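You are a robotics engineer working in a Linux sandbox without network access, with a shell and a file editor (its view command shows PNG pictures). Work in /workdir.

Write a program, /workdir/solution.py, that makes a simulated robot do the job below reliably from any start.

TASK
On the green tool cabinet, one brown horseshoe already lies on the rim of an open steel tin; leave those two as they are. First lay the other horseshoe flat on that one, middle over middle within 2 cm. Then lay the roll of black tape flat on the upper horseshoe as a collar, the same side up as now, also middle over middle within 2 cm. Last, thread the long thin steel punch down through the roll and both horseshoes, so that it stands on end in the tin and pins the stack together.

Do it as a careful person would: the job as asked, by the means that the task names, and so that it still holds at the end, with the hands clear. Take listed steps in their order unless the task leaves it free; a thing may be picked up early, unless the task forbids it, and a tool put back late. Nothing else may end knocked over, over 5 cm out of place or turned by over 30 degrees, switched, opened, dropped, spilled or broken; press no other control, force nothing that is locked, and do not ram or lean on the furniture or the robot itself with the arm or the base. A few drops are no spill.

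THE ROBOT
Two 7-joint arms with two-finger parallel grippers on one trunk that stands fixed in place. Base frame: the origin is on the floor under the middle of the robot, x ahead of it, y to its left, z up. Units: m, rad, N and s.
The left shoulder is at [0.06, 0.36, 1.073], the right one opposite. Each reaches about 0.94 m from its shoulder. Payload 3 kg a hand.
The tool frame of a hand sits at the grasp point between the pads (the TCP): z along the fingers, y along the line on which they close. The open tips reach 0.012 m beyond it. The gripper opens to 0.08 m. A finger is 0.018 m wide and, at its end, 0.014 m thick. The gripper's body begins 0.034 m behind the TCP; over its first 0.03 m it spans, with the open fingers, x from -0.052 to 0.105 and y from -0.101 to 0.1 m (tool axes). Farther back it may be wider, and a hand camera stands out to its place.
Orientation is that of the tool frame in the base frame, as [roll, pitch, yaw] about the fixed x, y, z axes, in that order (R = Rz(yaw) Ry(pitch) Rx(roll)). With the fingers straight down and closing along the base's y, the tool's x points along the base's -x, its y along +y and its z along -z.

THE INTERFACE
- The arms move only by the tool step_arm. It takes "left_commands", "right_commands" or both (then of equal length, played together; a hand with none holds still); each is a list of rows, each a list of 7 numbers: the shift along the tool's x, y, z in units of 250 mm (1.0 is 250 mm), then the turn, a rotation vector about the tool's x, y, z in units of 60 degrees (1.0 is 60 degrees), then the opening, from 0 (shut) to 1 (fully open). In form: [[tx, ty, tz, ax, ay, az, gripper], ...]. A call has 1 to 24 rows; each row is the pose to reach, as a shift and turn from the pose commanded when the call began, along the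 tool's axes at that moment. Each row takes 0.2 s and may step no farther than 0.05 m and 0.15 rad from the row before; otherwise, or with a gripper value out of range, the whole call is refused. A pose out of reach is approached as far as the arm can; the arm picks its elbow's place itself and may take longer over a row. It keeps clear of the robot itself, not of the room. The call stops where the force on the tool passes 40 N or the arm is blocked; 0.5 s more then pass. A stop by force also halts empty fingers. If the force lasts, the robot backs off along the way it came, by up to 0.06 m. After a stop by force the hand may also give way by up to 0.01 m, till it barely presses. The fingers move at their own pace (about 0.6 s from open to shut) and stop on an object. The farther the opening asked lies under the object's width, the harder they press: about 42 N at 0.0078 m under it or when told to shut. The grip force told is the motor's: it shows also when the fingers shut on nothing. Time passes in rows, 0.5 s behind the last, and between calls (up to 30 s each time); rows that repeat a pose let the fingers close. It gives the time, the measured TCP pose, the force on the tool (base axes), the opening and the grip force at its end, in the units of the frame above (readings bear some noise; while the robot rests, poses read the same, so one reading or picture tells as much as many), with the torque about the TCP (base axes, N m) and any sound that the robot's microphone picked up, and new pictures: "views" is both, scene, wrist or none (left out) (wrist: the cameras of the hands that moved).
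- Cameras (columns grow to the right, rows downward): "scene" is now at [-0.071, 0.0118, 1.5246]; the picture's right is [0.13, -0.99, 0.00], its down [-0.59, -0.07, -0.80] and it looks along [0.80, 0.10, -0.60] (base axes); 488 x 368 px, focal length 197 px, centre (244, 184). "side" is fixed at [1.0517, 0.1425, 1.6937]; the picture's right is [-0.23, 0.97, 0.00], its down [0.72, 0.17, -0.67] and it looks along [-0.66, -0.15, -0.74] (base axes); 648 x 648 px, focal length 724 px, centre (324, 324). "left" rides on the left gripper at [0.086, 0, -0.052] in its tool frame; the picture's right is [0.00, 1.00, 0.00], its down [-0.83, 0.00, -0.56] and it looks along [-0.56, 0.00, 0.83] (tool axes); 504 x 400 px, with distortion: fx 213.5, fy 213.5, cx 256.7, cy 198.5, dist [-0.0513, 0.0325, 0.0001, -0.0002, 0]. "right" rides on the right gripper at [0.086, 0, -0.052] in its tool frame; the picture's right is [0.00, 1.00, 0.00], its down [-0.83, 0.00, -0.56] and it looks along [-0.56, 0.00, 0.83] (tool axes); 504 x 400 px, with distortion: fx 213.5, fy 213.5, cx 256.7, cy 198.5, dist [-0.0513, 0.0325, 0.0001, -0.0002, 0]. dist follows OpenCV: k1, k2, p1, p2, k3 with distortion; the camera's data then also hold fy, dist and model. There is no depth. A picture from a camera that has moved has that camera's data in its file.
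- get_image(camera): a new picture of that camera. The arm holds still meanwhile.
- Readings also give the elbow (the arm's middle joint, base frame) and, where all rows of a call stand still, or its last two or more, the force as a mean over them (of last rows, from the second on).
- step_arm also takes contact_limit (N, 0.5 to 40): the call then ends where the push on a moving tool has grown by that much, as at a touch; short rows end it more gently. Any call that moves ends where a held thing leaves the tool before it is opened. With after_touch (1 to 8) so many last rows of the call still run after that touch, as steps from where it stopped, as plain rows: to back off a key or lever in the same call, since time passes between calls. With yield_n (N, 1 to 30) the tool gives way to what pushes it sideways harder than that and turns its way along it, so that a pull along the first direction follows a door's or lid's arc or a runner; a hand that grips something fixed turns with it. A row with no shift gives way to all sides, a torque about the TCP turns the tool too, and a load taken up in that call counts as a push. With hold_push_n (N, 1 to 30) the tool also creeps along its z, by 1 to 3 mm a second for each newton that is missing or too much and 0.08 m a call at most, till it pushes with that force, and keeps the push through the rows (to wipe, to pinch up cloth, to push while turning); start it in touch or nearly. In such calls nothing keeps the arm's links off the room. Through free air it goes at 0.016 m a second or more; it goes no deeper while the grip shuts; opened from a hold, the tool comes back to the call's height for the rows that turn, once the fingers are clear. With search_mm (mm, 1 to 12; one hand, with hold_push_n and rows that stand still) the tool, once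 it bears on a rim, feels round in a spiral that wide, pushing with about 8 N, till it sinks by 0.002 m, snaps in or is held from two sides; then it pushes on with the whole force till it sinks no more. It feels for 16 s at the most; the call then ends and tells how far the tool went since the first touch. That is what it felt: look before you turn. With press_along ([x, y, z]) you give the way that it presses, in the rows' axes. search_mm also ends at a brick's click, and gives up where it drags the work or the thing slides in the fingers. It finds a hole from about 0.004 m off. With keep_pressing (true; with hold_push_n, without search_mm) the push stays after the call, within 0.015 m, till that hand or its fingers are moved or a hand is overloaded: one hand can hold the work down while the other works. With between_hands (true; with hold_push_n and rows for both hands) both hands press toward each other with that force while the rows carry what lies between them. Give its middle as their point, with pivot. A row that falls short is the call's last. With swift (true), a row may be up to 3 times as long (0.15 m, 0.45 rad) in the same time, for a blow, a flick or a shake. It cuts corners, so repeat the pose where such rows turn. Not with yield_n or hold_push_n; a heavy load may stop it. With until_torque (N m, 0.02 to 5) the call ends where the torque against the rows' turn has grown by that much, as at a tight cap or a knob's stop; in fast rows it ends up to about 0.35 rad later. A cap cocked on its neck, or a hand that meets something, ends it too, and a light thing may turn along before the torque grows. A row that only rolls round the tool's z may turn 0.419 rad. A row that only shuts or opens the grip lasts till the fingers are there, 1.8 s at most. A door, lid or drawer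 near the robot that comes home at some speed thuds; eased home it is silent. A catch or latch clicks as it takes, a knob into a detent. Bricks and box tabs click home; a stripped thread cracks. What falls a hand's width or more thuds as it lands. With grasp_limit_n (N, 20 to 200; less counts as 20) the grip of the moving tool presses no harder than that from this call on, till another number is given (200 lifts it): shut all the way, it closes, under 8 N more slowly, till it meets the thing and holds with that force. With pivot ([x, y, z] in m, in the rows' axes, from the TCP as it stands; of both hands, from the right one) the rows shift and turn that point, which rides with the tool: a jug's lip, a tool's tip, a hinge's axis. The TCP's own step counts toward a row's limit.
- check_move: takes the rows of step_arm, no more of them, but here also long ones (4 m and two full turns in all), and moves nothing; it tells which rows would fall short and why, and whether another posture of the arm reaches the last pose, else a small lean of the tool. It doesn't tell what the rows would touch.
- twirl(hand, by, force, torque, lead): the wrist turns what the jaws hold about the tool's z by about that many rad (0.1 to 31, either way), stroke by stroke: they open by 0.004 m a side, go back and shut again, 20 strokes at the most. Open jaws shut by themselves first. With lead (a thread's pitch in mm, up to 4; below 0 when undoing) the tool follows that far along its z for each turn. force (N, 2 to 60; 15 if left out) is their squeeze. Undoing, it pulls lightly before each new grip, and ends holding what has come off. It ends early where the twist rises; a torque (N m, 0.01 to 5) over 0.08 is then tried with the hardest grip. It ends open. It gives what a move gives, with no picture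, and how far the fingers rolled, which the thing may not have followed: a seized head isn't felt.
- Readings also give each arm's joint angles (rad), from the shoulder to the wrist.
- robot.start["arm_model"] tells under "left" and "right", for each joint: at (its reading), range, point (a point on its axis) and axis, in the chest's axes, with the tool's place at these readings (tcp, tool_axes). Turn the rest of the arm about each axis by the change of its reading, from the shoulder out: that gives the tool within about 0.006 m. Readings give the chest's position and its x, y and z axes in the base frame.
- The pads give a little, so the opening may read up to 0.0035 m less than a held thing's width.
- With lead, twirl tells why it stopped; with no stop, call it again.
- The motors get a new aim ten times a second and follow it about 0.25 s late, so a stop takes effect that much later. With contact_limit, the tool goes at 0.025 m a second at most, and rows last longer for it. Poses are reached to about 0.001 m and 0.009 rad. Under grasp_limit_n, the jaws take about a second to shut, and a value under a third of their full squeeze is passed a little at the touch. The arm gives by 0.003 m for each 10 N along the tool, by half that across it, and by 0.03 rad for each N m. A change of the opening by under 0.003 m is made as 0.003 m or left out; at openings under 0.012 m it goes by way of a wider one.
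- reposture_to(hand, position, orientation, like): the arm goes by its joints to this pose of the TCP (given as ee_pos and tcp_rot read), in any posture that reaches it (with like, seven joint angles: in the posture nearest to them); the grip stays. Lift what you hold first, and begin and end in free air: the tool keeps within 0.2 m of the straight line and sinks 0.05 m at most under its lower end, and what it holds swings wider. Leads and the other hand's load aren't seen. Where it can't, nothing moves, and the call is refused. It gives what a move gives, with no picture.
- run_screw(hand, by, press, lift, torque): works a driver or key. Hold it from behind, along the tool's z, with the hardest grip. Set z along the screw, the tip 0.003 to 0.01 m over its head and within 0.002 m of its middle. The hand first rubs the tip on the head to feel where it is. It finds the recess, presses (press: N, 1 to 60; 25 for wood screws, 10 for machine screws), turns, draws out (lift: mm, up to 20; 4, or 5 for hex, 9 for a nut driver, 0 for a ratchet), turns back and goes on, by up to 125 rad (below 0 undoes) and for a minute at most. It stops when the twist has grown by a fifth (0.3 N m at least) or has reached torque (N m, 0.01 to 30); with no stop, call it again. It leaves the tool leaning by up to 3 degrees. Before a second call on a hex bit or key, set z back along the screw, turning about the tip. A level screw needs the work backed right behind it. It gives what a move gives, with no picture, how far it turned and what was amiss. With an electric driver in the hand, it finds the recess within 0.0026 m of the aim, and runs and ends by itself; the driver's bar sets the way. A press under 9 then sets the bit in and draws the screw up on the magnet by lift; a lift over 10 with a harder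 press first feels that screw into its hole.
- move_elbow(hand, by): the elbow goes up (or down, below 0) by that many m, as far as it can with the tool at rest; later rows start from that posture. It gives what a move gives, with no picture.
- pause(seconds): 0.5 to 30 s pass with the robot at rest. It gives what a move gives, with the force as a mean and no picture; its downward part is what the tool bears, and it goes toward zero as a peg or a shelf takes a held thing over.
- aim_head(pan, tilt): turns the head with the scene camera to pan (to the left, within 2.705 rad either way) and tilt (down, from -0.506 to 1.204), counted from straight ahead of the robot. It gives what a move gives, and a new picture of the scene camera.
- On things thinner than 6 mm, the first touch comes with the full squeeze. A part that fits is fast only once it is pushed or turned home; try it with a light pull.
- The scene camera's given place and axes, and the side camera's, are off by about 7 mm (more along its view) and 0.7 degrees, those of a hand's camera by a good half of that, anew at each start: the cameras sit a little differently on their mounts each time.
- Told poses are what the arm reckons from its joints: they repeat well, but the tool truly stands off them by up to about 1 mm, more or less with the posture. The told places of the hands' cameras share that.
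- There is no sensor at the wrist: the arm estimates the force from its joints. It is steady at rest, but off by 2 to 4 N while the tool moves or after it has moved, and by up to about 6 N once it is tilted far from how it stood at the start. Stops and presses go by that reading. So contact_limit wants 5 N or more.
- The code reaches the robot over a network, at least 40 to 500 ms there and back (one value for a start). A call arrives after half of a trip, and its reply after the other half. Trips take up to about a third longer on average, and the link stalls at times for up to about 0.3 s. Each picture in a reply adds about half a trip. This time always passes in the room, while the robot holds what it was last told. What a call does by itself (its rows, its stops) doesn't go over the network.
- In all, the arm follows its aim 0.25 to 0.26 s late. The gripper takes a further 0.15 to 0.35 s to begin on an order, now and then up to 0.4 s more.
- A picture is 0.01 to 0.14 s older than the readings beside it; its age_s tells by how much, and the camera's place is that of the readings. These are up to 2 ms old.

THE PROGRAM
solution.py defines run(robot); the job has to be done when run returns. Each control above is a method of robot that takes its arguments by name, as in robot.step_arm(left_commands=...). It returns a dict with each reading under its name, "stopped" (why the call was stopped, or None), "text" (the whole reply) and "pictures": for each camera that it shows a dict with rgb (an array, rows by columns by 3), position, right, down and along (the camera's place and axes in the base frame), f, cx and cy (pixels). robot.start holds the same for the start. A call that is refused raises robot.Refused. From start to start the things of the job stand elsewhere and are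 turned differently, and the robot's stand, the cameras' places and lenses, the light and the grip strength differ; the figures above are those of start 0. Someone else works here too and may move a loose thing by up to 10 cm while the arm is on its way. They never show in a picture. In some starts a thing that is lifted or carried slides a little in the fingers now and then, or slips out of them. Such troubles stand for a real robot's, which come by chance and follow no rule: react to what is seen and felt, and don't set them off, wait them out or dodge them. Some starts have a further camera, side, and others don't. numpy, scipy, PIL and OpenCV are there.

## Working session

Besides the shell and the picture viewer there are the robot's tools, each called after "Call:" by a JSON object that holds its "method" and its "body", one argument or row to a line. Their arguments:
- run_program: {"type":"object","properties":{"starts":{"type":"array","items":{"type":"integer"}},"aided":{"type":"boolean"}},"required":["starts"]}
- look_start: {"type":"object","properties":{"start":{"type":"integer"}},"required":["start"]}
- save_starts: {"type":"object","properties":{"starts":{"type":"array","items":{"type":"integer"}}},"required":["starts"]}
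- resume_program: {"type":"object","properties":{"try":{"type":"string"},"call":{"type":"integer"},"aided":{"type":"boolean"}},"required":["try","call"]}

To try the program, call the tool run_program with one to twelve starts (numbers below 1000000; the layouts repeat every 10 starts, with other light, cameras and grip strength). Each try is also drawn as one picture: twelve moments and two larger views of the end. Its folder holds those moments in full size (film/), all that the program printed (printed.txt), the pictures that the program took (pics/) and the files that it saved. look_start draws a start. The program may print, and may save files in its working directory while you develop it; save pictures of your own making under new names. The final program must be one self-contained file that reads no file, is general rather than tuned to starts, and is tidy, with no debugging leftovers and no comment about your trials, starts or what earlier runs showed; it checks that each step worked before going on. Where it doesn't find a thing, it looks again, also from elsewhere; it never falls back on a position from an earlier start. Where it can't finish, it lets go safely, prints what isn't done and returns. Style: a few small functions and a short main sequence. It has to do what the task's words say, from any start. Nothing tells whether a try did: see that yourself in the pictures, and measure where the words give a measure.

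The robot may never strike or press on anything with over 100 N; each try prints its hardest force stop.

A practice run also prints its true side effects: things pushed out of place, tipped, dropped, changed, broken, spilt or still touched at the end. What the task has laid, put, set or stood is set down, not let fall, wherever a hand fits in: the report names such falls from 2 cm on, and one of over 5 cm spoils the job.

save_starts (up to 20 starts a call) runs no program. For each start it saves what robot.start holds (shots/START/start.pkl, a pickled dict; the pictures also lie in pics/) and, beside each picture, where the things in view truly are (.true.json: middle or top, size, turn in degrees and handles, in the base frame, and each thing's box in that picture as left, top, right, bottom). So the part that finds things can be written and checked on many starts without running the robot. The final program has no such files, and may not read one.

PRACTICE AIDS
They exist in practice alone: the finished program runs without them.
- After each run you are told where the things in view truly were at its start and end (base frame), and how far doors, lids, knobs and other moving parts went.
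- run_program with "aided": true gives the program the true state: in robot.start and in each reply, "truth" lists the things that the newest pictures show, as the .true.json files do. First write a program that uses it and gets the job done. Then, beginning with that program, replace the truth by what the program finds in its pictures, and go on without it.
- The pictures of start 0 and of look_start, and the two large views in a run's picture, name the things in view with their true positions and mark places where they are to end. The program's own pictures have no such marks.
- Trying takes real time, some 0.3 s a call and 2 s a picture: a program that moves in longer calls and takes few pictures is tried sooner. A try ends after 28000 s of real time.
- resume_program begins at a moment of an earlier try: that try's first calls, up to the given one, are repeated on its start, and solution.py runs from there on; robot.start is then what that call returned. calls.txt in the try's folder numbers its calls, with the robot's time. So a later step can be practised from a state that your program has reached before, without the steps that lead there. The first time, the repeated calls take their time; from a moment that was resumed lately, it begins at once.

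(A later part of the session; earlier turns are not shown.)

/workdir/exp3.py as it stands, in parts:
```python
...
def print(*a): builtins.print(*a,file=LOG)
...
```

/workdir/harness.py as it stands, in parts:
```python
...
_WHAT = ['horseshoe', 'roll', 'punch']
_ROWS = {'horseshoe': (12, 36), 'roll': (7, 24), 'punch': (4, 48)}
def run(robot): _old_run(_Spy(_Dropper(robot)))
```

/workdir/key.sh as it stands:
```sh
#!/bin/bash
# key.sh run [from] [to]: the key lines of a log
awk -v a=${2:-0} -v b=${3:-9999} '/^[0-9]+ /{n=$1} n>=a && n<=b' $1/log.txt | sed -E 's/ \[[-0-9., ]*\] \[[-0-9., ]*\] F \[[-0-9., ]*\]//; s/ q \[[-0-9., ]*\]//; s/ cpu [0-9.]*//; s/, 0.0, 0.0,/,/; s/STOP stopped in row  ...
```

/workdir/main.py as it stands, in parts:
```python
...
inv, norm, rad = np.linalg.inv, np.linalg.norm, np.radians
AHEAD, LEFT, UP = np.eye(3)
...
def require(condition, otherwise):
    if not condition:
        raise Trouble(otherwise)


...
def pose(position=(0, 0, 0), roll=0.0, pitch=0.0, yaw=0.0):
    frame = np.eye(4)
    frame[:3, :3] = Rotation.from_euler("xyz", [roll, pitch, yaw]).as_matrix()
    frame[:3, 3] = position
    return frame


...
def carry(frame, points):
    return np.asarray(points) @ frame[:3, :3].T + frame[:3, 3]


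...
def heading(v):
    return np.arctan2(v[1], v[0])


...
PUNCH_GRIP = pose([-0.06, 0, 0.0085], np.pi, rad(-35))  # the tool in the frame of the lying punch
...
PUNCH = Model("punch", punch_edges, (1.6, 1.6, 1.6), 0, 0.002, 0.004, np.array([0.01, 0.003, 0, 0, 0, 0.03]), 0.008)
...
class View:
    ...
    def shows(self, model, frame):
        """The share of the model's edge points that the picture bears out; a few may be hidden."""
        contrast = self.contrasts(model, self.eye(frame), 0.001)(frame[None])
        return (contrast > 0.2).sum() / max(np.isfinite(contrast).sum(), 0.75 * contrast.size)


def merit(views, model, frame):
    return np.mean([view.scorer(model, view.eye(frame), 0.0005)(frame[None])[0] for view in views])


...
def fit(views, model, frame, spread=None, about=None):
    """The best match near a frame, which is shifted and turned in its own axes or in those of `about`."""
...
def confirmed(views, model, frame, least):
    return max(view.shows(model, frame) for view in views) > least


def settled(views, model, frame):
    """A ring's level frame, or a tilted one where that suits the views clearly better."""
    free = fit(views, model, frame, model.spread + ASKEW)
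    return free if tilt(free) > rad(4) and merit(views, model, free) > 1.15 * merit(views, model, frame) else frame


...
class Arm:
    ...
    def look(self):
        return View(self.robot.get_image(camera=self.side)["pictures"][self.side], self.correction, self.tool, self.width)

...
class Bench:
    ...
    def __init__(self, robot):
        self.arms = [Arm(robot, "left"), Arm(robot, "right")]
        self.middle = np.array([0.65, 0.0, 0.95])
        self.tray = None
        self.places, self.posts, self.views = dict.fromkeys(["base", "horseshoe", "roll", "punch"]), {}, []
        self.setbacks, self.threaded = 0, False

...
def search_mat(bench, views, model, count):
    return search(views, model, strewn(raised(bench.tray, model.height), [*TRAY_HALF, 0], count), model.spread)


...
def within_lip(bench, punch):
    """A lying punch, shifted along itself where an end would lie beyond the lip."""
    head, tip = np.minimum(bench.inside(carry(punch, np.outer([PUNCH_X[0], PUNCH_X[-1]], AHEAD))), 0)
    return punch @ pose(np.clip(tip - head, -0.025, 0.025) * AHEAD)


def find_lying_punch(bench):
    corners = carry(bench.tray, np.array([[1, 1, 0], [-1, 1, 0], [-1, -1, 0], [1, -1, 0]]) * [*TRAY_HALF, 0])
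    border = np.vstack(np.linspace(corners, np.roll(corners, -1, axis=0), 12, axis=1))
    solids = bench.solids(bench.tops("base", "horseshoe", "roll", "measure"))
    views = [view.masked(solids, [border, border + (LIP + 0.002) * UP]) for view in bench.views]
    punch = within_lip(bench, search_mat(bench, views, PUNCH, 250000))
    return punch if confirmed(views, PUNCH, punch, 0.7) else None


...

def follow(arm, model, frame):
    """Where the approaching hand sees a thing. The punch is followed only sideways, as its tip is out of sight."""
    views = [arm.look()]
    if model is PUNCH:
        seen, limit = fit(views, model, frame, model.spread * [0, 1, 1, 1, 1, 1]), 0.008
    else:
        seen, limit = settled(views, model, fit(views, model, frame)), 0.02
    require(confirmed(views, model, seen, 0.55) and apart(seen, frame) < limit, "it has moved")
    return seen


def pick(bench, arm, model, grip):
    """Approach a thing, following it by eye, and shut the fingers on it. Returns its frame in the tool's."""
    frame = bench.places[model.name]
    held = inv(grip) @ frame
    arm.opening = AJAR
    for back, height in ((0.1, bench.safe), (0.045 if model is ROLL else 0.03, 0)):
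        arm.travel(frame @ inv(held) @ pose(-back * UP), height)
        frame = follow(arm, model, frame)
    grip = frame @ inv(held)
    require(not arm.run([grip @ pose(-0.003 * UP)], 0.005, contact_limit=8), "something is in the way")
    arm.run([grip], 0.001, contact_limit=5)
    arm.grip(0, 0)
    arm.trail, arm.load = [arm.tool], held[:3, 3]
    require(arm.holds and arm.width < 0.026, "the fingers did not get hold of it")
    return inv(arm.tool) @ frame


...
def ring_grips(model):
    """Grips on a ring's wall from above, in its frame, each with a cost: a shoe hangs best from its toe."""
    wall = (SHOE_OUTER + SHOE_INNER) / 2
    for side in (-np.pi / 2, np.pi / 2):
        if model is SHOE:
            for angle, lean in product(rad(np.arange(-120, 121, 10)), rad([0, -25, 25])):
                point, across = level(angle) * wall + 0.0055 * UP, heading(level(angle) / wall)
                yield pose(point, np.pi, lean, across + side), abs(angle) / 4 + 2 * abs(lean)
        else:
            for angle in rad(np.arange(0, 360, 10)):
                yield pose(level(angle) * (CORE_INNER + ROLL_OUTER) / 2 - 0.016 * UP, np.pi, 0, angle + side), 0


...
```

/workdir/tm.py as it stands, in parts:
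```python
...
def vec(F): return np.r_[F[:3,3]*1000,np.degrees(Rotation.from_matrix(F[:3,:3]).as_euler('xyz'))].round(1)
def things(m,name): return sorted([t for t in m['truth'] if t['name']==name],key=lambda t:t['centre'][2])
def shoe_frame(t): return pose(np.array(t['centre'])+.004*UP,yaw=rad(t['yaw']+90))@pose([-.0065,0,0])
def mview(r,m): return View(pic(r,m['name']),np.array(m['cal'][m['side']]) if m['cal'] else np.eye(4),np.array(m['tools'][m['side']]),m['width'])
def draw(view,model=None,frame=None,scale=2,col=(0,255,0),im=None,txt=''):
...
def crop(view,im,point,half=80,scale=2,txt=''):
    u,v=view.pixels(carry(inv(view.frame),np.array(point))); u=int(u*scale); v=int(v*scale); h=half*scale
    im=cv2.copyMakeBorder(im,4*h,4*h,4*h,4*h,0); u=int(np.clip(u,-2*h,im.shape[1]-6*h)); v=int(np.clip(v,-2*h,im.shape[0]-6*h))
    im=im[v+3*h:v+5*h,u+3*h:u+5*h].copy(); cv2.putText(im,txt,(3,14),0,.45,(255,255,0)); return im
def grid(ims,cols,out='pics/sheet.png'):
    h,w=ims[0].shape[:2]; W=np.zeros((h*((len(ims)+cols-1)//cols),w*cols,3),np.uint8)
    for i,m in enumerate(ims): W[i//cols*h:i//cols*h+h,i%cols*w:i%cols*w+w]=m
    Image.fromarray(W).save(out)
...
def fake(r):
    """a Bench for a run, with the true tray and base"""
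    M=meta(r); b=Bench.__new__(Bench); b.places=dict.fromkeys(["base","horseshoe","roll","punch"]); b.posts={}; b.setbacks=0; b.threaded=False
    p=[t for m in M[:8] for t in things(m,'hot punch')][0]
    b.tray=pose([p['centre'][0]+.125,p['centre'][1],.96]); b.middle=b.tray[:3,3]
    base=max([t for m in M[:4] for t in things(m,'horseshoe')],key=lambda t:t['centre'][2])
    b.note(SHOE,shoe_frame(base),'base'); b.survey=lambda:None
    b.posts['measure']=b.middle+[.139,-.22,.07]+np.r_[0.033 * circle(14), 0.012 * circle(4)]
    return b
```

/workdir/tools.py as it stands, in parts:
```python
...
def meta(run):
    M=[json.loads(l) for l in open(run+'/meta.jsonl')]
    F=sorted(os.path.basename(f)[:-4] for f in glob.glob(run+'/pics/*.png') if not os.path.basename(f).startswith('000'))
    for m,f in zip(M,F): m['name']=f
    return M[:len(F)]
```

```bash
cd /workdir && cat > t25.py <<'E'
from tm import *
rows=[]
for r in sorted(glob.glob('runs/009*')+glob.glob('runs/01[01]*')):
    M=meta(r)
    for a,b in zip(M,M[1:]):
        if 'pick<lay' in a['tag'] and 'ring_in_hand' in b['tag']:
            tool=np.array(b['tools'][b['side']])
            T=[t for t in b['truth'] if t['name']=='horseshoe' and norm(np.array(t['centre'])-tool[:3,3])<.065 and t['centre'][2]>1.036]
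            if not T or b['width']>.03: continue
            t=T[0]; F=shoe_frame(t); p=carry(inv(F),tool[:3,3]); y=(inv(F)@tool)[:3,1]
            ang=np.degrees(heading(p)); mis=(np.degrees(heading(y))-ang+90)%180-90
            rows.append((round(ang),round(mis),t['tilt'],b['width'],round(carry(inv(tool),t['centre'])[2]*1000,1),r[5:]))
for x in sorted(rows,key=lambda x:abs(x[0])): print(*x)
r='runs/011_start52'; S=[m for m in meta(r) if 105<m['n']<119]
F=pose([.451,.029,.968],yaw=rad(-106))
ims=[]
for m in S:
    v=mview(r,m); ims.append(crop(v,draw(v,None,F,scale=2),F[:3,3],110,2,str(m['n'])))
    print(m['n'],[ (round(float(merit([v],PUNCH,G)),2),vec(G)[:2]) for G in (fit([v],PUNCH,F),fit([v],PUNCH,F@pose(yaw=np.pi)))])
grid(ims,4)
E
python t25.py
```

```text
0 0 0 0.022 9.0 009_start28
0 -1 1 0.0218 9.2 010_start45
1 1 0 0.0218 8.8 010_start38
-2 -1 0 0.0218 10.5 011_start48
3 1 0 0.0217 10.0 010_start35
3 1 0 0.0219 9.4 011_start51
-8 -6 0 0.0214 10.0 010_start45
17 8 9 0.0214 11.7 009_start21
18 7 4 0.0211 10.7 010_start41
-19 -7 8 0.0215 10.8 009_start30
-20 -5 0 0.0208 10.6 009_start25
-20 -6 7 0.0215 11.5 011_start55
37 0 1 0.0208 11.3 010_start39
37 -3 0 0.0213 9.0 010_start43
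38 -1 0 0.0211 8.9 011_start49
38 -3 1 0.0211 10.2 011_start53
39 0 2 0.0207 15.6 009_start23
39 -1 1 0.0207 9.9 009_start29
39 1 0 0.0208 9.7 011_start54
-45 -4 1 0.0209 8.0 010_start42
-46 -4 0 0.0208 9.2 011_start52
-47 -4 0 0.0205 9.9 009_start32
48 5 0 0.0205 10.5 009_start23
-48 -5 0 0.0205 9.2 010_start37
-48 -4 0 0.0206 9.1 010_start42
-48 -4 0 0.0207 10.8 011_start47
58 10 4 0.0198 13.1 011_start54
67 5 0 0.0198 10.0 011_start54
-76 1 1 0.0202 10.8 011_start56
-77 2 1 0.0198 11.2 010_start36
-77 1 33 0.0196 19.7 011_start56
79 -4 1 0.0198 11.7 011_start54
-80 5 1 0.0197 10.6 010_start46
-101 -2 0 0.0199 9.9 010_start44
-109 -6 22 0.0205 15.3 011_start54
-110 -5 23 0.0205 16.8 011_start54
-111 -3 10 0.0204 13.5 010_start44
-111 -2 3 0.0199 12.8 010_start44
-112 -4 16 0.0202 16.1 009_start34
120 -4 0 0.02 10.6 011_start50
121 -5 1 0.0203 10.1 010_start40
-124 7 1 0.0204 10.0 009_start34
110 [(0.53, array([457.5,  50.3])), (0.52, array([456.8,  48.4]))]
112 [(0.65, array([451.1,  28.8])), (0.6, array([448.3,  25.2]))]
116 [(0.43, array([446.5,  15.9])), (0.6, array([449. ,  27.2]))]
118 [(0.35, array([446.1,  14.8])), (0.42, array([449. ,  26.4]))]
```

View /workdir/pics/sheet.png

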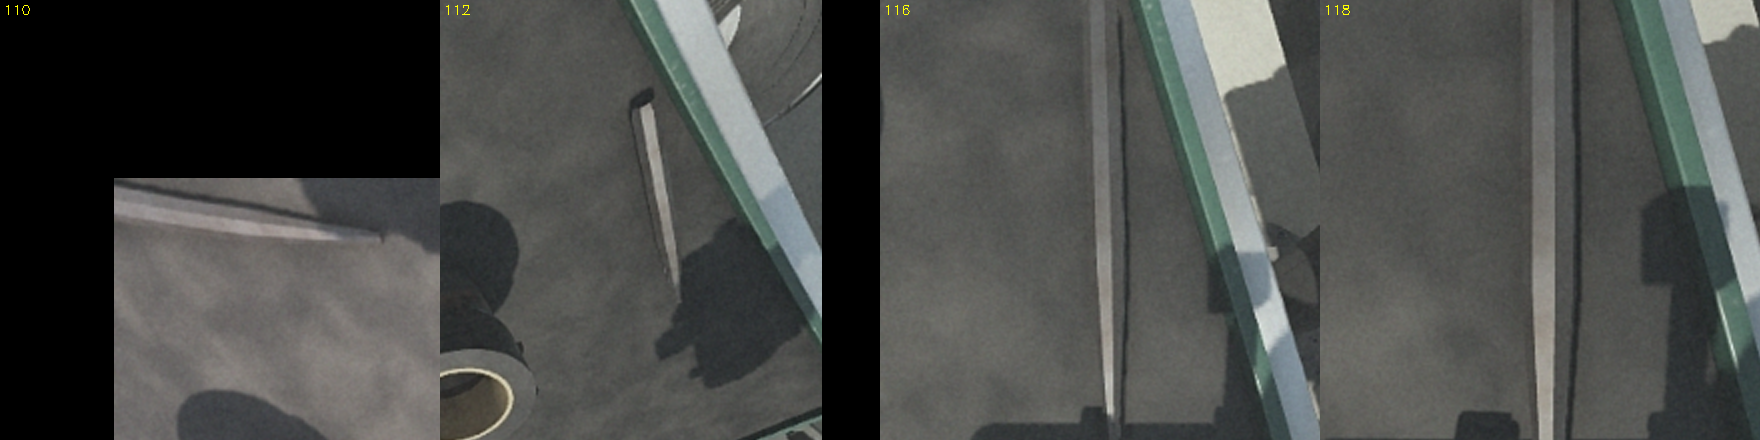

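```bash
cd /workdir && python - <<'E'
s=open('main.py').read()
def sub(a,b):
    global s
    assert s.count(a)==1,(s.count(a),a)
    s=s.replace(a,b)
sub('''    """Grips on a ring's wall from above, in its frame, each with a cost: a shoe hangs best from its toe."""''',
'''    """Grips on a ring's wall from above, in its frame, with costs: a shoe sits firmest at its toe and every 40 degrees on."""''')
sub("abs(angle) / 4 + 2 * abs(lean)","abs(angle) / 4 + 0.8 * abs(np.sin(4.5 * angle)) + 2.5 * abs(lean)")
sub('''def follow(arm, model, frame):''','''def follow(bench, arm, model, frame):''')
sub('''    views = [arm.look()]
    if model is PUNCH:
        seen, limit''','''    views = [arm.look()]
    if model is PUNCH:
        bench.closeups = bench.closeups[-1:] + views
        seen, limit''')
sub("frame = follow(arm, model, frame)","frame = follow(bench, arm, model, frame)")
sub("require(arm.holds and arm.width < 0.026,","require(0.014 < arm.width < 0.026,")
sub('''self.posts, self.views = dict.fromkeys(["base", "horseshoe", "roll", "punch"]), {}, []''','''self.posts = dict.fromkeys(["base", "horseshoe", "roll", "punch"]), {}
        self.views, self.closeups = [], []''')
sub('''    punch = within_lip(bench, search_mat(bench, views, PUNCH, 250000))
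    return punch if confirmed(views, PUNCH, punch, 0.7) else None
''','''    punch = search_mat(bench, views, PUNCH, 250000)
    if not confirmed(views, PUNCH, punch, 0.7):
        return None
    views += bench.closeups  # they tell the tip from the head more surely
    ends = fit(views, PUNCH, punch), fit(views, PUNCH, punch @ pose(yaw=np.pi))
    return within_lip(bench, punch @ pose(yaw=np.pi * np.argmax([merit(views, PUNCH, frame) for frame in ends])))
''')
open('main.py','w').write(s)
E
sed -i 's/b.threaded=False/b.threaded=False; b.closeups=[]/' tm.py
cat > t26.py <<'E'
from tm import *
# orientation of the lying punch from the survey alone, and with the close-ups
for r in sorted(glob.glob('runs/01[01]*')):
    M=meta(r)
    for i,m in enumerate(M):
        if 'pick<thread' in m['tag'] and 'survey' in M[i-1]['tag']:
            S=[mview(r,x) for x in M[i-2:i]]; C=[mview(r,x) for x in M[i:i+2] if 'pick' in x['tag']]
            tool=np.array(m['tools'][m['side']]); F=tool@pose(.1*UP)@inv(PUNCH_GRIP)
            d=lambda V:[round(float(merit(V,PUNCH,fit(V,PUNCH,F@pose(yaw=y)))),2) for y in (0,np.pi)]
            print(r[5:],d(S),d(S+C),end=' | ')
E
python t26.py; grep -h "grip<pick<lay" runs/0{08,09,10,11}*/log.txt | sed -E 's/.* w ([0-9.]+) .*/\1/' | sort -n | sed -n '1,4p;$p'
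```

```text
010_start35 [0.74, 0.59] [0.57, 0.45] | 010_start36 [0.75, 0.58] [0.49, 0.43] | 010_start37 [0.67, 0.5] [0.55, 0.45] | 010_start38 [0.75, 0.57] [0.65, 0.5] | 010_start39 [0.64, 0.54] [0.59, 0.48] | 010_start40 [0.67, 0.54] [0.59, 0.46] | 010_start41 [0.74, 0.56] [0.64, 0.5] | 010_start42 [0.67, 0.54] [0.56, 0.45] | 010_start43 [0.71, 0.57] [0.61, 0.47] | 010_start44 [0.54, 0.47] [0.53, 0.43] | 010_start45 [0.72, 0.58] [0.69, 0.5] | 010_start46 [0.6, 0.49] [0.38, 0.32] | 011_start47 [0.57, 0.49] [0.56, 0.45] | 011_start47 [0.7, 0.59] [0.68, 0.52] | 011_start48 [0.76, 0.58] [0.67, 0.49] | 011_start48 [0.79, 0.61] [0.72, 0.52] | 011_start49 [0.59, 0.5] [0.55, 0.46] | 011_start50 [0.67, 0.53] [0.62, 0.47] | 011_start51 [0.74, 0.53] [0.64, 0.47] | 011_start52 [0.61, 0.48] [0.54, 0.41] | 011_start52 [0.56, 0.53] [0.43, 0.49] | 011_start53 [0.75, 0.59] [0.59, 0.48] | 011_start55 [0.7, 0.53] [0.62, 0.48] | 011_start56 [0.69, 0.54] [0.62, 0.45] | 0.0174
0.0174
0.0175
0.0175
0.022
```

```bash
cd /workdir && for r in runs/01[01]*; do echo -n "${r:5} "; grep -A1 "look<.*pick<thread" $r/log.txt | grep confirmed | sed -E 's/.*\], \[([0-9.]+)\], ([-0-9.]+).*/\1\/\2/' | tr '\n' ' '; echo -n '| '; done; python - <<'E'
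from tm import *
ims=[]
for r in ('runs/010_start46','runs/010_start36'):
    for m in meta(r):
        if 'pick<thread' in m['tag']:
            v=mview(r,m); t=things(m,'hot punch')[0]; F=pose(t['centre']); ims.append(draw(v,None,F,scale=1,txt='%s %.2f'%(r[5:],v.shows(PUNCH,fit([v],PUNCH,F,PUNCH.spread*[0,1,1,1,1,1])))))
grid(ims,4)
E
```

```text
010_start35 0.73/0.56 0.61/0.41 | 010_start36 0.77/0.574 0.71/0.502 | 010_start37 0.75/0.553 0.71/0.466 | 010_start38 0.89/0.631 0.92/0.531 | 010_start39 0.78/0.562 0.7/0.486 | 010_start40 0.73/0.549 0.69/0.487 | 010_start41 0.74/0.559 0.78/0.519 | 010_start42 0.73/0.512 0.63/0.429 | 010_start43 0.79/0.626 0.71/0.519 | 010_start44 0.77/0.595 0.73/0.532 | 010_start45 0.9/0.704 0.94/0.636 | 010_start46 0.75/0.545 0.68/0.507 | 011_start47 0.79/0.538 0.8/0.473 0.96/0.725 1.0/0.623 | 011_start48 0.92/0.701 0.91/0.638 0.93/0.664 0.93/0.612 | 011_start49 0.76/0.555 0.77/0.527 | 011_start50 0.81/0.613 0.76/0.531 | 011_start51 0.77/0.602 0.74/0.551 | 011_start52 0.77/0.6 0.7/0.511 0.65/0.403 0.62/0.307 | 011_start53 0.74/0.559 0.75/0.505 | 011_start54 | 011_start55 0.95/0.703 0.96/0.602 | 011_start56 0.77/0.593 0.75/0.546 | 
```

View /workdir/pics/sheet.png

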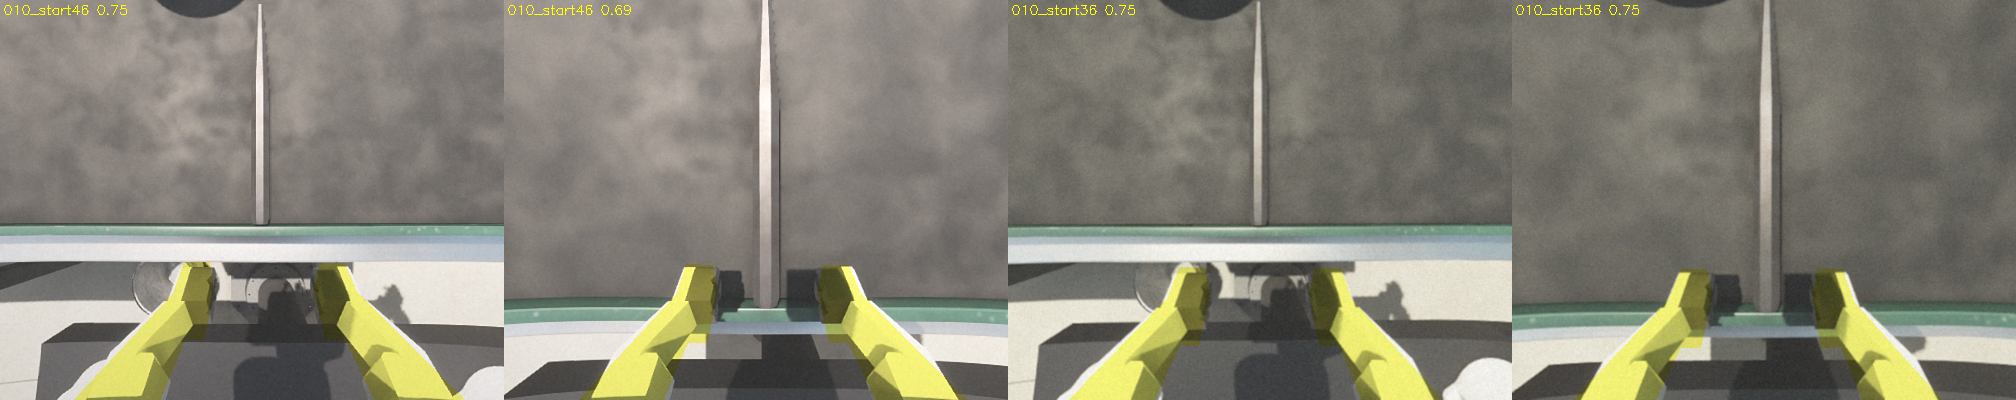

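```bash
cd /workdir && python - <<'E'
s=open('main.py').read()
def sub(a,b):
    global s
    assert s.count(a)==1,(s.count(a),a)
    s=s.replace(a,b)
sub('''    views += bench.closeups  # they tell the tip from the head more surely
    ends = fit(views, PUNCH, punch), fit(views, PUNCH, punch @ pose(yaw=np.pi))
    return within_lip(bench, punch @ pose(yaw=np.pi * np.argmax([merit(views, PUNCH, frame) for frame in ends])))
''','''    views += bench.closeups  # they tell the tip from the head more surely
    return within_lip(bench, max(punch, punch @ pose(yaw=np.pi),
                                 key=lambda frame: sum(merit([view], PUNCH, fit([view], PUNCH, frame)) for view in views)))
''')
sub('''        seen, limit = fit(views, model, frame, model.spread * [0, 1, 1, 1, 1, 1]), 0.008
    else:
        seen, limit = settled(views, model, fit(views, model, frame)), 0.02
    require(confirmed(views, model, seen, 0.55) and''','''        seen, least, limit = fit(views, model, frame, model.spread * [0, 1, 1, 1, 1, 1]), 0.45, 0.008
    else:
        seen, least, limit = settled(views, model, fit(views, model, frame)), 0.55, 0.02
    require(confirmed(views, model, seen, least) and''')
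open('main.py','w').write(s)
E
sed -i 's/d=lambda V:.*/d=lambda V:round(float(np.subtract(*[sum(merit([v],PUNCH,fit([v],PUNCH,F@pose(yaw=y))) for v in V) for y in (0,np.pi)])),2)/; s/print(r\[5:\],/print(r[14:],/' t26.py; python t26.py
sed -i "s/^_WHAT = .*/_WHAT = ['horseshoe', 'horseshoe', 'punch']/; s/'horseshoe': (12, 36)/'horseshoe': (16, 32)/; s/'punch': (4, 48)/'punch': (14, 52)/" harness.py; cat main.py debug.py harness.py > solution.py
```

```text
35 0.28 0.48 | 36 0.27 0.5 | 37 0.25 0.47 | 38 0.27 0.54 | 39 0.16 0.31 | 40 0.25 0.49 | 41 0.25 0.5 | 42 0.23 0.47 | 43 0.28 0.58 | 44 0.26 0.48 | 45 0.3 0.7 | 46 0.25 0.53 | 47 0.21 0.44 | 47 0.33 0.7 | 48 0.31 0.64 | 48 0.36 0.72 | 49 0.15 0.3 | 50 0.25 0.49 | 51 0.31 0.58 | 52 0.28 0.55 | 52 0.05 -0.2 | 53 0.25 0.49 | 55 0.32 0.6 | 56 0.29 0.56 | 
```

Call:
{"method": "run_program", "body": {
  "starts": [57,58,59,60,61,62,63,64,65,74],
  "aided": true
}}

```text
start 57: the program ran to its end; ended at 409 s after 191 calls; force stops 0; side effects: horseshoe doesn't lie flat; horseshoe was let fall 5 cm into its place; picture: runs/012_start57/film.png
truly, at the start (base frame, m): horseshoe middle [0.62, -0.192, 0.964], turned 103.0 degrees; horseshoe middle [0.733, 0.092, 1.024], turned 141.0 degrees; duct tape middle [0.62, 0.345, 0.984], turned 77.0 degrees; hot punch middle [0.555, 0.08, 0.968], turned -90.0 degrees; offcut tin middle [0.738, 0.098, 0.99], turned 141.0 degrees; tape measure middle [0.819, -0.14, 0.993], turned -90.0 degrees; top tool cabinet drawer middle [0.581, 0.08, 0.872], slid to 0.0 (shut 0.0, open 0.375)
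truly, at the end (base frame, m): horseshoe middle [0.688, 0.054, 1.003], turned 128.0 degrees; horseshoe middle [0.733, 0.092, 1.024], turned 141.0 degrees; duct tape middle [0.62, 0.345, 0.984], turned 77.0 degrees; hot punch middle [0.555, 0.08, 0.968], turned -90.0 degrees; offcut tin middle [0.737, 0.099, 0.99], turned 141.0 degrees
truly, parts that move: top tool cabinet drawer slides from 0 (shut) to 375 (open) mm: 0 at the start, 0 to 0 on the way, 0 at the end; second tool cabinet drawer slides from 0 (shut) to 375 (open) mm: 0 at the start, 0 to 0 on the way, 0 at the end; third tool cabinet drawer slides from 0 (shut) to 375 (open) mm: 0 at the start, 0 to 0 on the way, 0 at the end
Not in place: horseshoe, roll, punch (no hand can get at it).

start 58: the program ran to its end; ended at 215 s after 106 calls; force stops 0; side effects: none; picture: runs/012_start58/film.png
truly, at the start (base frame, m): horseshoe middle [0.645, -0.127, 0.964], turned 161.0 degrees; horseshoe middle [0.679, 0.018, 1.024], turned 149.0 degrees; duct tape middle [0.697, 0.218, 0.984], turned 17.0 degrees; hot punch middle [0.505, 0.03, 0.968], turned -90.0 degrees; offcut tin middle [0.683, 0.025, 0.99], turned 149.0 degrees; tape measure middle [0.769, -0.19, 0.993], turned -90.0 degrees
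truly, at the end (base frame, m): horseshoe middle [0.677, 0.017, 1.032], turned 139.0 degrees; horseshoe middle [0.679, 0.018, 1.024], turned 149.0 degrees; duct tape middle [0.684, 0.023, 1.06], turned 15.0 degrees; hot punch middle [0.706, 0.033, 1.057], turned -35.0 degrees; offcut tin middle [0.683, 0.025, 0.99], turned 149.0 degrees; tape measure middle [0.769, -0.19, 0.993], turned -90.0 degrees
truly, parts that move: top tool cabinet drawer slides from 0 (shut) to 375 (open) mm: 0 at the start, 0 to 0 on the way, 0 at the end; second tool cabinet drawer slides from 0 (shut) to 375 (open) mm: 0 at the start, 0 to 0 on the way, 0 at the end; third tool cabinet drawer slides from 0 (shut) to 375 (open) mm: 0 at the start, 0 to 0 on the way, 0 at the end; fourth tool cabinet drawer slides from 0 (shut) to 375 (open) mm: 0 at the start, 0 to 0 on the way, 0 at the end
Done: the horseshoes and the roll are stacked, and the punch stands in the tin.

start 59: the program ran to its end; ended at 437 s after 222 calls; force stops 0; side effects: none; picture: runs/012_start59/film.png
truly, at the start (base frame, m): horseshoe middle [0.538, -0.154, 0.964], turned -46.0 degrees; horseshoe middle [0.668, 0.08, 1.024], turned -90.0 degrees; duct tape middle [0.759, 0.347, 0.984], turned 123.0 degrees; hot punch middle [0.505, 0.08, 0.968], turned -90.0 degrees; offcut tin middle [0.66, 0.08, 0.99], turned -90.0 degrees; tape measure middle [0.769, -0.14, 0.993], turned -90.0 degrees; top tool cabinet drawer middle [0.531, 0.08, 0.872], slid to 0.0 (shut 0.0, open 0.375)
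truly, at the end (base frame, m): horseshoe middle [0.666, 0.083, 1.032], turned -70.0 degrees; horseshoe middle [0.668, 0.08, 1.024], turned -90.0 degrees; duct tape middle [0.661, 0.081, 1.06], turned 128.0 degrees; hot punch middle [0.542, 0.126, 0.968], turned 4.0 degrees; offcut tin middle [0.66, 0.08, 0.99], turned -90.0 degrees
truly, parts that move: top tool cabinet drawer slides from 0 (shut) to 375 (open) mm: 0 at the start, 0 to 0 on the way, 0 at the end; second tool cabinet drawer slides from 0 (shut) to 375 (open) mm: 0 at the start, 0 to 0 on the way, 0 at the end; third tool cabinet drawer slides from 0 (shut) to 375 (open) mm: 0 at the start, 0 to 0 on the way, 0 at the end; fourth tool cabinet drawer slides from 0 (shut) to 375 (open) mm: 0 at the start, 0 to 0 on the way, 0 at the end
Not in place: punch (there is no room for the fingers).

start 60: the program ran to its end; ended at 247 s after 119 calls; force stops 0; side effects: none; picture: runs/012_start60/film.png
truly, at the start (base frame, m): horseshoe middle [0.516, -0.129, 0.964], turned 40.0 degrees; horseshoe middle [0.686, -0.004, 1.024], turned 23.0 degrees; duct tape middle [0.658, 0.248, 0.984], turned -96.0 degrees; hot punch middle [0.555, 0.08, 0.968], turned -90.0 degrees; offcut tin middle [0.689, -0.011, 0.99], turned 22.0 degrees; top tool cabinet drawer middle [0.581, 0.08, 0.872], slid to 0.0 (shut 0.0, open 0.375); tape measure middle [0.819, -0.14, 0.993], turned -90.0 degrees
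truly, at the end (base frame, m): horseshoe middle [0.687, -0.003, 1.032], turned 19.0 degrees; horseshoe middle [0.686, -0.004, 1.024], turned 23.0 degrees; duct tape middle [0.69, -0.011, 1.06], turned -100.0 degrees; hot punch middle [0.712, -0.001, 1.057], turned -39.0 degrees; offcut tin middle [0.689, -0.011, 0.99], turned 23.0 degrees
truly, parts that move: top tool cabinet drawer slides from 0 (shut) to 375 (open) mm: 0 at the start, 0 to 0 on the way, 0 at the end; second tool cabinet drawer slides from 0 (shut) to 375 (open) mm: 0 at the start, 0 to 0 on the way, 0 at the end; third tool cabinet drawer slides from 0 (shut) to 375 (open) mm: 0 at the start, 0 to 0 on the way, 0 at the end; fourth tool cabinet drawer slides from 0 (shut) to 375 (open) mm: 0 at the start, 0 to 0 on the way, 0 at the end
Done: the horseshoes and the roll are stacked, and the punch stands in the tin.

start 61: the program ran to its end; ended at 252 s after 132 calls; force stops 0; side effects: none; picture: runs/012_start61/film.png
truly, at the start (base frame, m): horseshoe middle [0.644, -0.228, 0.964], turned -70.0 degrees; horseshoe middle [0.735, 0.019, 1.024], turned 114.0 degrees; duct tape middle [0.79, 0.171, 0.984], turned -71.0 degrees; hot punch middle [0.555, 0.03, 0.968], turned -90.0 degrees; offcut tin middle [0.742, 0.022, 0.99], turned 114.0 degrees; top tool cabinet drawer middle [0.581, 0.03, 0.872], slid to 0.0 (shut 0.0, open 0.375)
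truly, at the end (base frame, m): horseshoe middle [0.735, 0.016, 1.032], turned 133.0 degrees; horseshoe middle [0.736, 0.02, 1.024], turned 113.0 degrees; duct tape middle [0.742, 0.023, 1.06], turned -81.0 degrees; hot punch middle [0.758, 0.04, 1.057], turned 90.0 degrees; offcut tin middle [0.742, 0.022, 0.99], turned 114.0 degrees
truly, parts that move: top tool cabinet drawer slides from 0 (shut) to 375 (open) mm: 0 at the start, 0 to 0 on the way, 0 at the end; second tool cabinet drawer slides from 0 (shut) to 375 (open) mm: 0 at the start, 0 to 0 on the way, 0 at the end; third tool cabinet drawer slides from 0 (shut) to 375 (open) mm: 0 at the start, 0 to 0 on the way, 0 at the end; fourth tool cabinet drawer slides from 0 (shut) to 375 (open) mm: 0 at the start, 0 to 0 on the way, 0 at the end
Done: the horseshoes and the roll are stacked, and the punch stands in the tin.

start 62: the program ran to its end; ended at 435 s after 190 calls; force stops 0; side effects: horseshoe was dropped, not set down; horseshoe was let fall 3 cm into its place; picture: runs/012_start62/film.png
truly, at the start (base frame, m): horseshoe middle [0.479, -0.176, 0.964], turned 43.0 degrees; horseshoe middle [0.634, -0.043, 1.024], turned -96.0 degrees; duct tape middle [0.642, 0.285, 0.984], turned -124.0 degrees; hot punch middle [0.505, 0.08, 0.968], turned -90.0 degrees; offcut tin middle [0.626, -0.042, 0.99], turned -96.0 degrees; tape measure middle [0.769, -0.14, 0.993], turned -90.0 degrees
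truly, at the end (base frame, m): horseshoe middle [0.614, -0.14, 0.964], turned 165.0 degrees; horseshoe middle [0.634, -0.045, 1.024], turned -92.0 degrees; duct tape middle [0.642, 0.285, 0.984], turned -124.0 degrees; hot punch middle [0.505, 0.08, 0.968], turned -90.0 degrees; offcut tin middle [0.627, -0.042, 0.99], turned -96.0 degrees
truly, parts that move: top tool cabinet drawer slides from 0 (shut) to 375 (open) mm: 0 at the start, 0 to 0 on the way, 0 at the end; second tool cabinet drawer slides from 0 (shut) to 375 (open) mm: 0 at the start, 0 to 0 on the way, 0 at the end; third tool cabinet drawer slides from 0 (shut) to 375 (open) mm: 0 at the start, 0 to 0 on the way, 0 at the end; fourth tool cabinet drawer slides from 0 (shut) to 375 (open) mm: 0 at the start, 0 to 0 on the way, 0 at the end
Not in place: horseshoe, roll, punch (no hand can get at it).

start 63: the program ran to its end; ended at 657 s after 282 calls; force stops 0; side effects: none; picture: runs/012_start63/film.png
truly, at the start (base frame, m): horseshoe middle [0.709, -0.172, 0.964], turned -15.0 degrees; horseshoe middle [0.734, 0.015, 1.024], turned 70.0 degrees; duct tape middle [0.812, 0.204, 0.984], turned 168.0 degrees; hot punch middle [0.555, 0.03, 0.968], turned -90.0 degrees; offcut tin middle [0.741, 0.013, 0.99], turned 70.0 degrees; tape measure middle [0.819, -0.19, 0.993], turned -90.0 degrees; top tool cabinet drawer middle [0.581, 0.03, 0.872], slid to 0.0 (shut 0.0, open 0.375)
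truly, at the end (base frame, m): horseshoe middle [0.731, 0.015, 1.032], turned 83.0 degrees; horseshoe middle [0.734, 0.016, 1.024], turned 70.0 degrees; duct tape middle [0.74, 0.014, 1.06], turned 165.0 degrees; hot punch middle [0.615, 0.103, 0.968], turned 30.0 degrees; offcut tin middle [0.741, 0.013, 0.99], turned 70.0 degrees
truly, parts that move: top tool cabinet drawer slides from 0 (shut) to 375 (open) mm: 0 at the start, 0 to 0 on the way, 0 at the end; second tool cabinet drawer slides from 0 (shut) to 375 (open) mm: 0 at the start, 0 to 0 on the way, 0 at the end; third tool cabinet drawer slides from 0 (shut) to 375 (open) mm: 0 at the start, 0 to 0 on the way, 0 at the end; fourth tool cabinet drawer slides from 0 (shut) to 375 (open) mm: 0 at the start, 0 to 0 on the way, 0 at the end
Not in place: punch (the arm fell short).

start 64: the program ran to its end; ended at 343 s after 156 calls; force stops 0; side effects: none; picture: runs/012_start64/film.png
truly, at the start (base frame, m): horseshoe middle [0.467, -0.159, 0.964], turned 106.0 degrees; horseshoe middle [0.687, 0.044, 1.024], turned -86.0 degrees; duct tape middle [0.479, 0.335, 0.984], turned 49.0 degrees; hot punch middle [0.505, 0.08, 0.968], turned -90.0 degrees; offcut tin middle [0.679, 0.044, 0.99], turned -86.0 degrees; tape measure middle [0.769, -0.14, 0.993], turned -90.0 degrees
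truly, at the end (base frame, m): horseshoe middle [0.687, 0.039, 1.032], turned -108.0 degrees; horseshoe middle [0.688, 0.044, 1.024], turned -86.0 degrees; duct tape middle [0.684, 0.044, 1.06], turned 47.0 degrees; hot punch middle [0.706, 0.055, 1.058], turned -34.0 degrees; offcut tin middle [0.679, 0.044, 0.99], turned -86.0 degrees; tape measure middle [0.769, -0.14, 0.993], turned -90.0 degrees
truly, parts that move: top tool cabinet drawer slides from 0 (shut) to 375 (open) mm: 0 at the start, 0 to 0 on the way, 0 at the end; second tool cabinet drawer slides from 0 (shut) to 375 (open) mm: 0 at the start, 0 to 0 on the way, 0 at the end; third tool cabinet drawer slides from 0 (shut) to 375 (open) mm: 0 at the start, 0 to 0 on the way, 0 at the end; fourth tool cabinet drawer slides from 0 (shut) to 375 (open) mm: 0 at the start, 0 to 0 on the way, 0 at the end
Done: the horseshoes and the roll are stacked, and the punch stands in the tin.

start 65: the program ran to its end; ended at 294 s after 150 calls; force stops 0; side effects: none; picture: runs/012_start65/film.png
truly, at the start (base frame, m): horseshoe middle [0.705, -0.229, 0.964], turned -8.0 degrees; horseshoe middle [0.744, -0.012, 1.024], turned 172.0 degrees; duct tape middle [0.78, 0.151, 0.984], turned 28.0 degrees; hot punch middle [0.555, -0.02, 0.968], turned -90.0 degrees; offcut tin middle [0.745, -0.004, 0.99], turned 172.0 degrees; tape measure middle [0.819, -0.24, 0.993], turned -90.0 degrees
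truly, at the end (base frame, m): horseshoe middle [0.738, -0.008, 1.032], turned 131.0 degrees; horseshoe middle [0.744, -0.012, 1.024], turned 172.0 degrees; duct tape middle [0.742, -0.006, 1.06], turned 27.0 degrees; hot punch middle [0.762, -0.019, 1.057], turned 86.0 degrees; offcut tin middle [0.745, -0.004, 0.99], turned 172.0 degrees; tape measure middle [0.819, -0.24, 0.993], turned -90.0 degrees
truly, parts that move: top tool cabinet drawer slides from 0 (shut) to 375 (open) mm: 0 at the start, 0 to 0 on the way, 0 at the end; second tool cabinet drawer slides from 0 (shut) to 375 (open) mm: 0 at the start, 0 to 0 on the way, 0 at the end; third tool cabinet drawer slides from 0 (shut) to 375 (open) mm: 0 at the start, 0 to 0 on the way, 0 at the end; fourth tool cabinet drawer slides from 0 (shut) to 375 (open) mm: 0 at the start, 0 to 0 on the way, 0 at the end
Done: the horseshoes and the roll are stacked, and the punch stands in the tin.

start 74: the program ran to its end; ended at 331 s after 163 calls; force stops 0; side effects: none; picture: runs/012_start74/film.png
truly, at the start (base frame, m): horseshoe middle [0.467, -0.159, 0.964], turned 106.0 degrees; horseshoe middle [0.687, 0.045, 1.024], turned -86.0 degrees; duct tape middle [0.479, 0.335, 0.984], turned 49.0 degrees; hot punch middle [0.505, 0.08, 0.968], turned -90.0 degrees; offcut tin middle [0.679, 0.044, 0.99], turned -86.0 degrees; tape measure middle [0.769, -0.14, 0.993], turned -90.0 degrees
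truly, at the end (base frame, m): horseshoe middle [0.689, 0.038, 1.032], turned -105.0 degrees; horseshoe middle [0.687, 0.045, 1.024], turned -86.0 degrees; duct tape middle [0.68, 0.045, 1.06], turned 52.0 degrees; hot punch middle [0.701, 0.058, 1.058], turned -34.0 degrees; offcut tin middle [0.679, 0.044, 0.99], turned -86.0 degrees; tape measure middle [0.769, -0.14, 0.993], turned -90.0 degrees
truly, parts that move: top tool cabinet drawer slides from 0 (shut) to 375 (open) mm: 0 at the start, 0 to 0 on the way, 0 at the end; second tool cabinet drawer slides from 0 (shut) to 375 (open) mm: 0 at the start, 0 to 0 on the way, 0 at the end; third tool cabinet drawer slides from 0 (shut) to 375 (open) mm: 0 at the start, 0 to 0 on the way, 0 at the end; fourth tool cabinet drawer slides from 0 (shut) to 375 (open) mm: 0 at the start, 0 to 0 on the way, 0 at the end
Done: the horseshoes and the roll are stacked, and the punch stands in the tin.
```

```bash
cd /workdir && python summ.py '012*' | cut -c1-330; ./key.sh runs/012_start63 104 135 | grep -v "recover<recover" | cut -c1-170 | head -24; grep -B3 "TROUBLE the arm fell" runs/012_start63/log.txt | head -5 | cut -c1-400; for s in 57 59 62; do grep "\* inspect" runs/012_start$s/log.txt | tail -1 | cut -c1-220; grep " check " runs/012_start$s/log.txt | tail -2 | cut -c1-250; done
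```

```text
012_start57 Not in p l shoe 59/59 z1.024 roll 274 z0.984 punch 183 z0.968 lean 90 47:DROP-horseshoe 48:it slipped out of the fing@lay/move 55:no hand can get at it@lay/choose 61:no hand can get at it@lay/choose 67:no hand can get at it@lay/choose 73:no hand can get at it@lay/choose 79:no hand can get at it@lay/choose 85:no hand 
012_start58 Done: th rll shoe 2/2 z1.032 roll 3 z1.060 punch 24 z1.057 lean 12
012_start59 Not in p lll shoe 2/4 z1.032 roll 1 z1.060 punch 127 z0.968 lean 90 90:DROP-punch 91:it slipped out of the fing@thread/move 98:there is no room for the f@thread/choose 104:there is no room for the f@thread/choose 110:there is no room for the f@thread/choose 116:there is no room for the f@thread/choose 122:there is no
012_start60 Done: th rlll shoe 1/1 z1.032 roll 2 z1.060 punch 25 z1.057 lean 12 62:it has moved@lay/pick
012_start61 Done: th rlll shoe 3/4 z1.032 roll 3 z1.060 punch 24 z1.057 lean 14 47:DROP-horseshoe 48:it slipped out of the fing@lay/move
012_start62 Not in p r shoe 90/97 z1.024 roll 330 z0.984 punch 173 z0.968 lean 90 49:it slipped out of the fing@lay/move 56:no hand can get at it@lay/choose 62:no hand can get at it@lay/choose 68:no hand can get at it@lay/choose 74:no hand can get at it@lay/choose 80:no hand can get at it@lay/choose 86:no hand can get at it@lay/
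012_start63 Not in p rllrrrrrrrrrrrrrrrrrrrrr shoe 3/3 z1.032 roll 3 z1.060 punch 155 z0.968 lean 90 90:DROP-punch 91:it slipped out of the fing@thread/move 101:the arm fell short@thread/pick 111:the arm fell short@thread/pick 119:the arm fell short@thread/pick 127:the arm fell short@thread/pick 135:the arm fell short@thread/pic
012_start64 Done: th rlllll shoe 3/5 z1.032 roll 4 z1.060 punch 29 z1.058 lean 11 62:it has moved@lay/pick 79:it slipped out of the fing@lay/move 119:DROP-punch 120:it slipped out of the fing@thread/move
012_start65 Done: th rrrlr shoe 3/7 z1.032 roll 2 z1.060 punch 23 z1.057 lean 13 47:it is sliding out of the f@lay/ring_in_hand 67:DROP-horseshoe 68:it slipped out of the fing@lay/move
012_start74 Done: th rlrlll shoe 5/7 z1.032 roll 6 z1.060 punch 26 z1.058 lean 11 47:it is sliding out of the f@lay/ring_in_hand 67:DROP-horseshoe 68:it slipped out of the fing@lay/move 104:it has moved@lay/pick
 * confirmed ('punch', 'yes', [614, 105, 967, 0, -60], [0.99, 0.98], 0.832)
 * inspect (['punch'], {'base': [740, 13, 1027, 0, 160], 'horseshoe': [740, 12, 1035, 0, 166], 'roll': [739, 14, 1083, 0, 149], 'punch': [614, 105, 96
109 l move<travel<park<choose<thread 231.9 w 0.0796 
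 * choose ('right', [583.4, 156.5, 975.9, 180.0, -35.0, -59.9], [582.7, -60.2, 1142.4, 180.0, 55.0, -114.7])
111 r move<travel<pick<thread 237.1 w 0.0437 
 EXTRA ['right hand out of reach, approached as far as the arm can: row 21 (row 21: the arm would meet the other arm; short by 0.003 m and 0.017 rad)'
TROUBLE the arm fell short ['thread', 'pick', 'travel', 'move', 'run']
 * confirmed ('punch', 'yes', [614, 104, 967, 0, -60], [1.0, 0.98], 0.816)
 * inspect (['punch'], {'base': [740, 13, 1027, 0, 160], 'horseshoe': [740, 12, 1035, 0, 166], 'roll': [739, 14, 1083, 0, 34], 'punch': [614, 104, 967
117 l move<travel<park<choose<thread 252.0 w 0.0796 
 * choose ('right', [584.2, 156.1, 975.9, 180.0, -35.0, -60.0], [583.4, -23.6, 1142.4, 180.0, 55.0, -111.8])
119 r move<travel<pick<thread 257.2 w 0.0437 
 EXTRA ['right hand out of reach, approached as far as the arm can: row 21 (row 21: the arm would meet the other arm; short by 0.003 m and 0.017 rad)'
TROUBLE the arm fell short ['thread', 'pick', 'travel', 'move', 'run']
 * confirmed ('punch', 'yes', [613, 104, 967, 0, -60], [0.99, 0.98], 0.811)
 * inspect (['punch'], {'base': [740, 13, 1027, 0, 160], 'horseshoe': [740, 12, 1035, 0, 166], 'roll': [739, 13, 1083, 0, -160], 'punch': [613, 104, 9
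125 l move<travel<park<choose<thread 272.5 w 0.0796 
 * choose ('right', [582.9, 156.0, 975.9, 180.0, -35.0, -59.7], [582.6, -60.6, 1142.4, 180.0, 55.0, -114.7])
127 r move<travel<pick<thread 277.3 w 0.0437 
 EXTRA ['right hand out of reach, approached as far as the arm can: row 19 (row 19: the arm would meet the other arm; short by 0.004 m and 0.017 rad)'
TROUBLE the arm fell short ['thread', 'pick', 'travel', 'move', 'run']
 * confirmed ('punch', 'yes', [614, 104, 967, 0, -60], [0.99, 0.98], 0.82)
 * inspect (['punch'], {'base': [740, 13, 1027, 0, 160], 'horseshoe': [740, 12, 1035, 0, 166], 'roll': [739, 14, 1083, 0, 108], 'punch': [614, 104, 96
133 l move<travel<park<choose<thread 291.9 w 0.0796 
   * choose ('right', [583.4, 156.0, 975.9, 180.0, -35.0, -59.8], [582.8, -60.7, 1142.4, -180.0, 55.0, -114.7]) cpu 0.4
101 r move<travel<pick<thread 213.6 [0.4976, 0.1372, 1.1982] [3.138, -0.606, -1.049] F [-0.3, 0.0, -0.2] w 0.0437 q [0.853, 0.614, 0.316, 0.915, -0.716, 1.946, -1.11] 
      EXTRA ['right hand out of reach, approached as far as the arm can: row 20 (row 20: the arm would meet the other arm; short by 0.033 m and 0.017 rad)']
TROUBLE the arm fell short ['thread', 'pick', 'travel', 'move', 'run']
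--
   * inspect (['horseshoe', 'roll', 'punch'], {'base': [737, 96, 1028, 0, -130], 'horseshoe': [701, 67, 979, 8, -156], 'roll': [621, 344, 1008, 0, -119], 'punch': [553, 80, 968, 0, 0]}) cpu 5.9
35 l check every row is in reach
   * inspect (['punch'], {'base': [661, 81, 1028, 0, 1], 'horseshoe': [661, 81, 1036, 0, 1], 'roll': [661, 82, 1084, 0, -28], 'punch': [542, 126, 968, 0, 94]}) cpu 4.3
58 l check every row is in reach
81 l check every row is in reach
   * inspect (['horseshoe', 'roll', 'punch'], {'base': [627, -42, 1027, 0, -5], 'horseshoe': [614, -134, 967, 0, -102], 'roll': [641, 284, 1007, 0, 58], 'punch': [502, 79, 967, 0, 0]}) cpu 6.2
35 r check every row is in reach
```

```bash
cd /workdir && ./key.sh runs/012_start62 40 50 | cut -c1-170; python - <<'E'
from tm import *
ims=[]
for r in ('runs/012_start57','runs/012_start62','runs/012_start59'):
    S=[m for m in meta(r) if 'survey' in m['tag']][-2:]
    for m in S:
        v=mview(r,m); t=things(m,'offcut tin')[0]
        ims.append(crop(v,draw(v,scale=2),np.array(t['centre'])+[-.05,-.02,0],90,2,r[5:]+m['side']))
    print(things(S[0],'horseshoe'))
grid(ims,6)
E
```

```text
40 r pick<lay 73.9 w 0.044 
41 r pick<lay 75.0 w 0.044 
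42 r grip<pick<lay 77.0 w 0.0208 
 T horseshoe [0.477, -0.175, 0.964] 41.0 0 inhand [ 3.7 -46.5 9.4]
43 r move<lay 78.8 w 0.0208 
 T horseshoe [0.477, -0.175, 1.051] 41.0 0 inhand [ 3.4 -46.7 9.4]
 * ring_in_hand ([-3.4, -52.7, 6.1, -179.7, -0.3, 48.1], 'same')
45 r move<lay 85.1 w 0.0208 
 T horseshoe [0.534, -0.149, 1.049] -145.0 2 inhand [ 5.8 -45.3 13. ]
46 r move<lay 85.9 w 0.0208 
 T horseshoe [0.536, -0.146, 1.049] -138.0 2 inhand [ 5.3 -45.3 13.2]
 * confirmed ('horseshoe', 'yes', [628, -43, 1027, 0, -5], [1.0], 0.632)
 * drift [0.0, -0.0, 0.0]
 * ring_in_hand ([-0.9, -50.0, 9.3, 179.1, 0.4, 51.8], 'SLID from [-3.4, -52.7, 6.1, -179.7, -0.3, 48.1]')
49 r move<lay 89.4 w 0.0 STOP7 the held thing left th
 T horseshoe [0.614, -0.14, 0.968] 165.0 1 
 T horseshoe [0.634, -0.045, 1.024] -92.0 0 
TROUBLE it slipped out of the fingers ['lay', 'move', 'run']
50 r grip<release<recover<recover 91.2 w 0.0443 
 T horseshoe [0.614, -0.14, 0.964] 165.0 0 
[{'name': 'horseshoe', 'centre': [0.688, 0.054, 1.003], 'size': [0.118, 0.114, 0.008], 'yaw': 128.0, 'tilt': 45, 'foot_top_z': [0.942, 1.063]}, {'name': 'horseshoe', 'centre': [0.733, 0.092, 1.024], 'size': [0.118, 0.114, 0.008], 'yaw': 141.0, 'tilt': 0, 'foot_top_z': [1.02, 1.028]}]
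[{'name': 'horseshoe', 'centre': [0.614, -0.14, 0.964], 'size': [0.118, 0.114, 0.008], 'yaw': 165.0, 'tilt': 0, 'foot_top_z': [0.96, 0.968]}, {'name': 'horseshoe', 'centre': [0.634, -0.045, 1.024], 'size': [0.118, 0.114, 0.008], 'yaw': -92.0, 'tilt': 0, 'foot_top_z': [1.02, 1.028]}]
[{'name': 'horseshoe', 'centre': [0.668, 0.08, 1.024], 'size': [0.118, 0.114, 0.008], 'yaw': -90.0, 'tilt': 0, 'foot_top_z': [1.02, 1.028]}, {'name': 'horseshoe', 'centre': [0.666, 0.083, 1.032], 'size': [0.118, 0.114, 0.008], 'yaw': -70.0, 'tilt': 0, 'foot_top_z': [1.028, 1.036]}]
```

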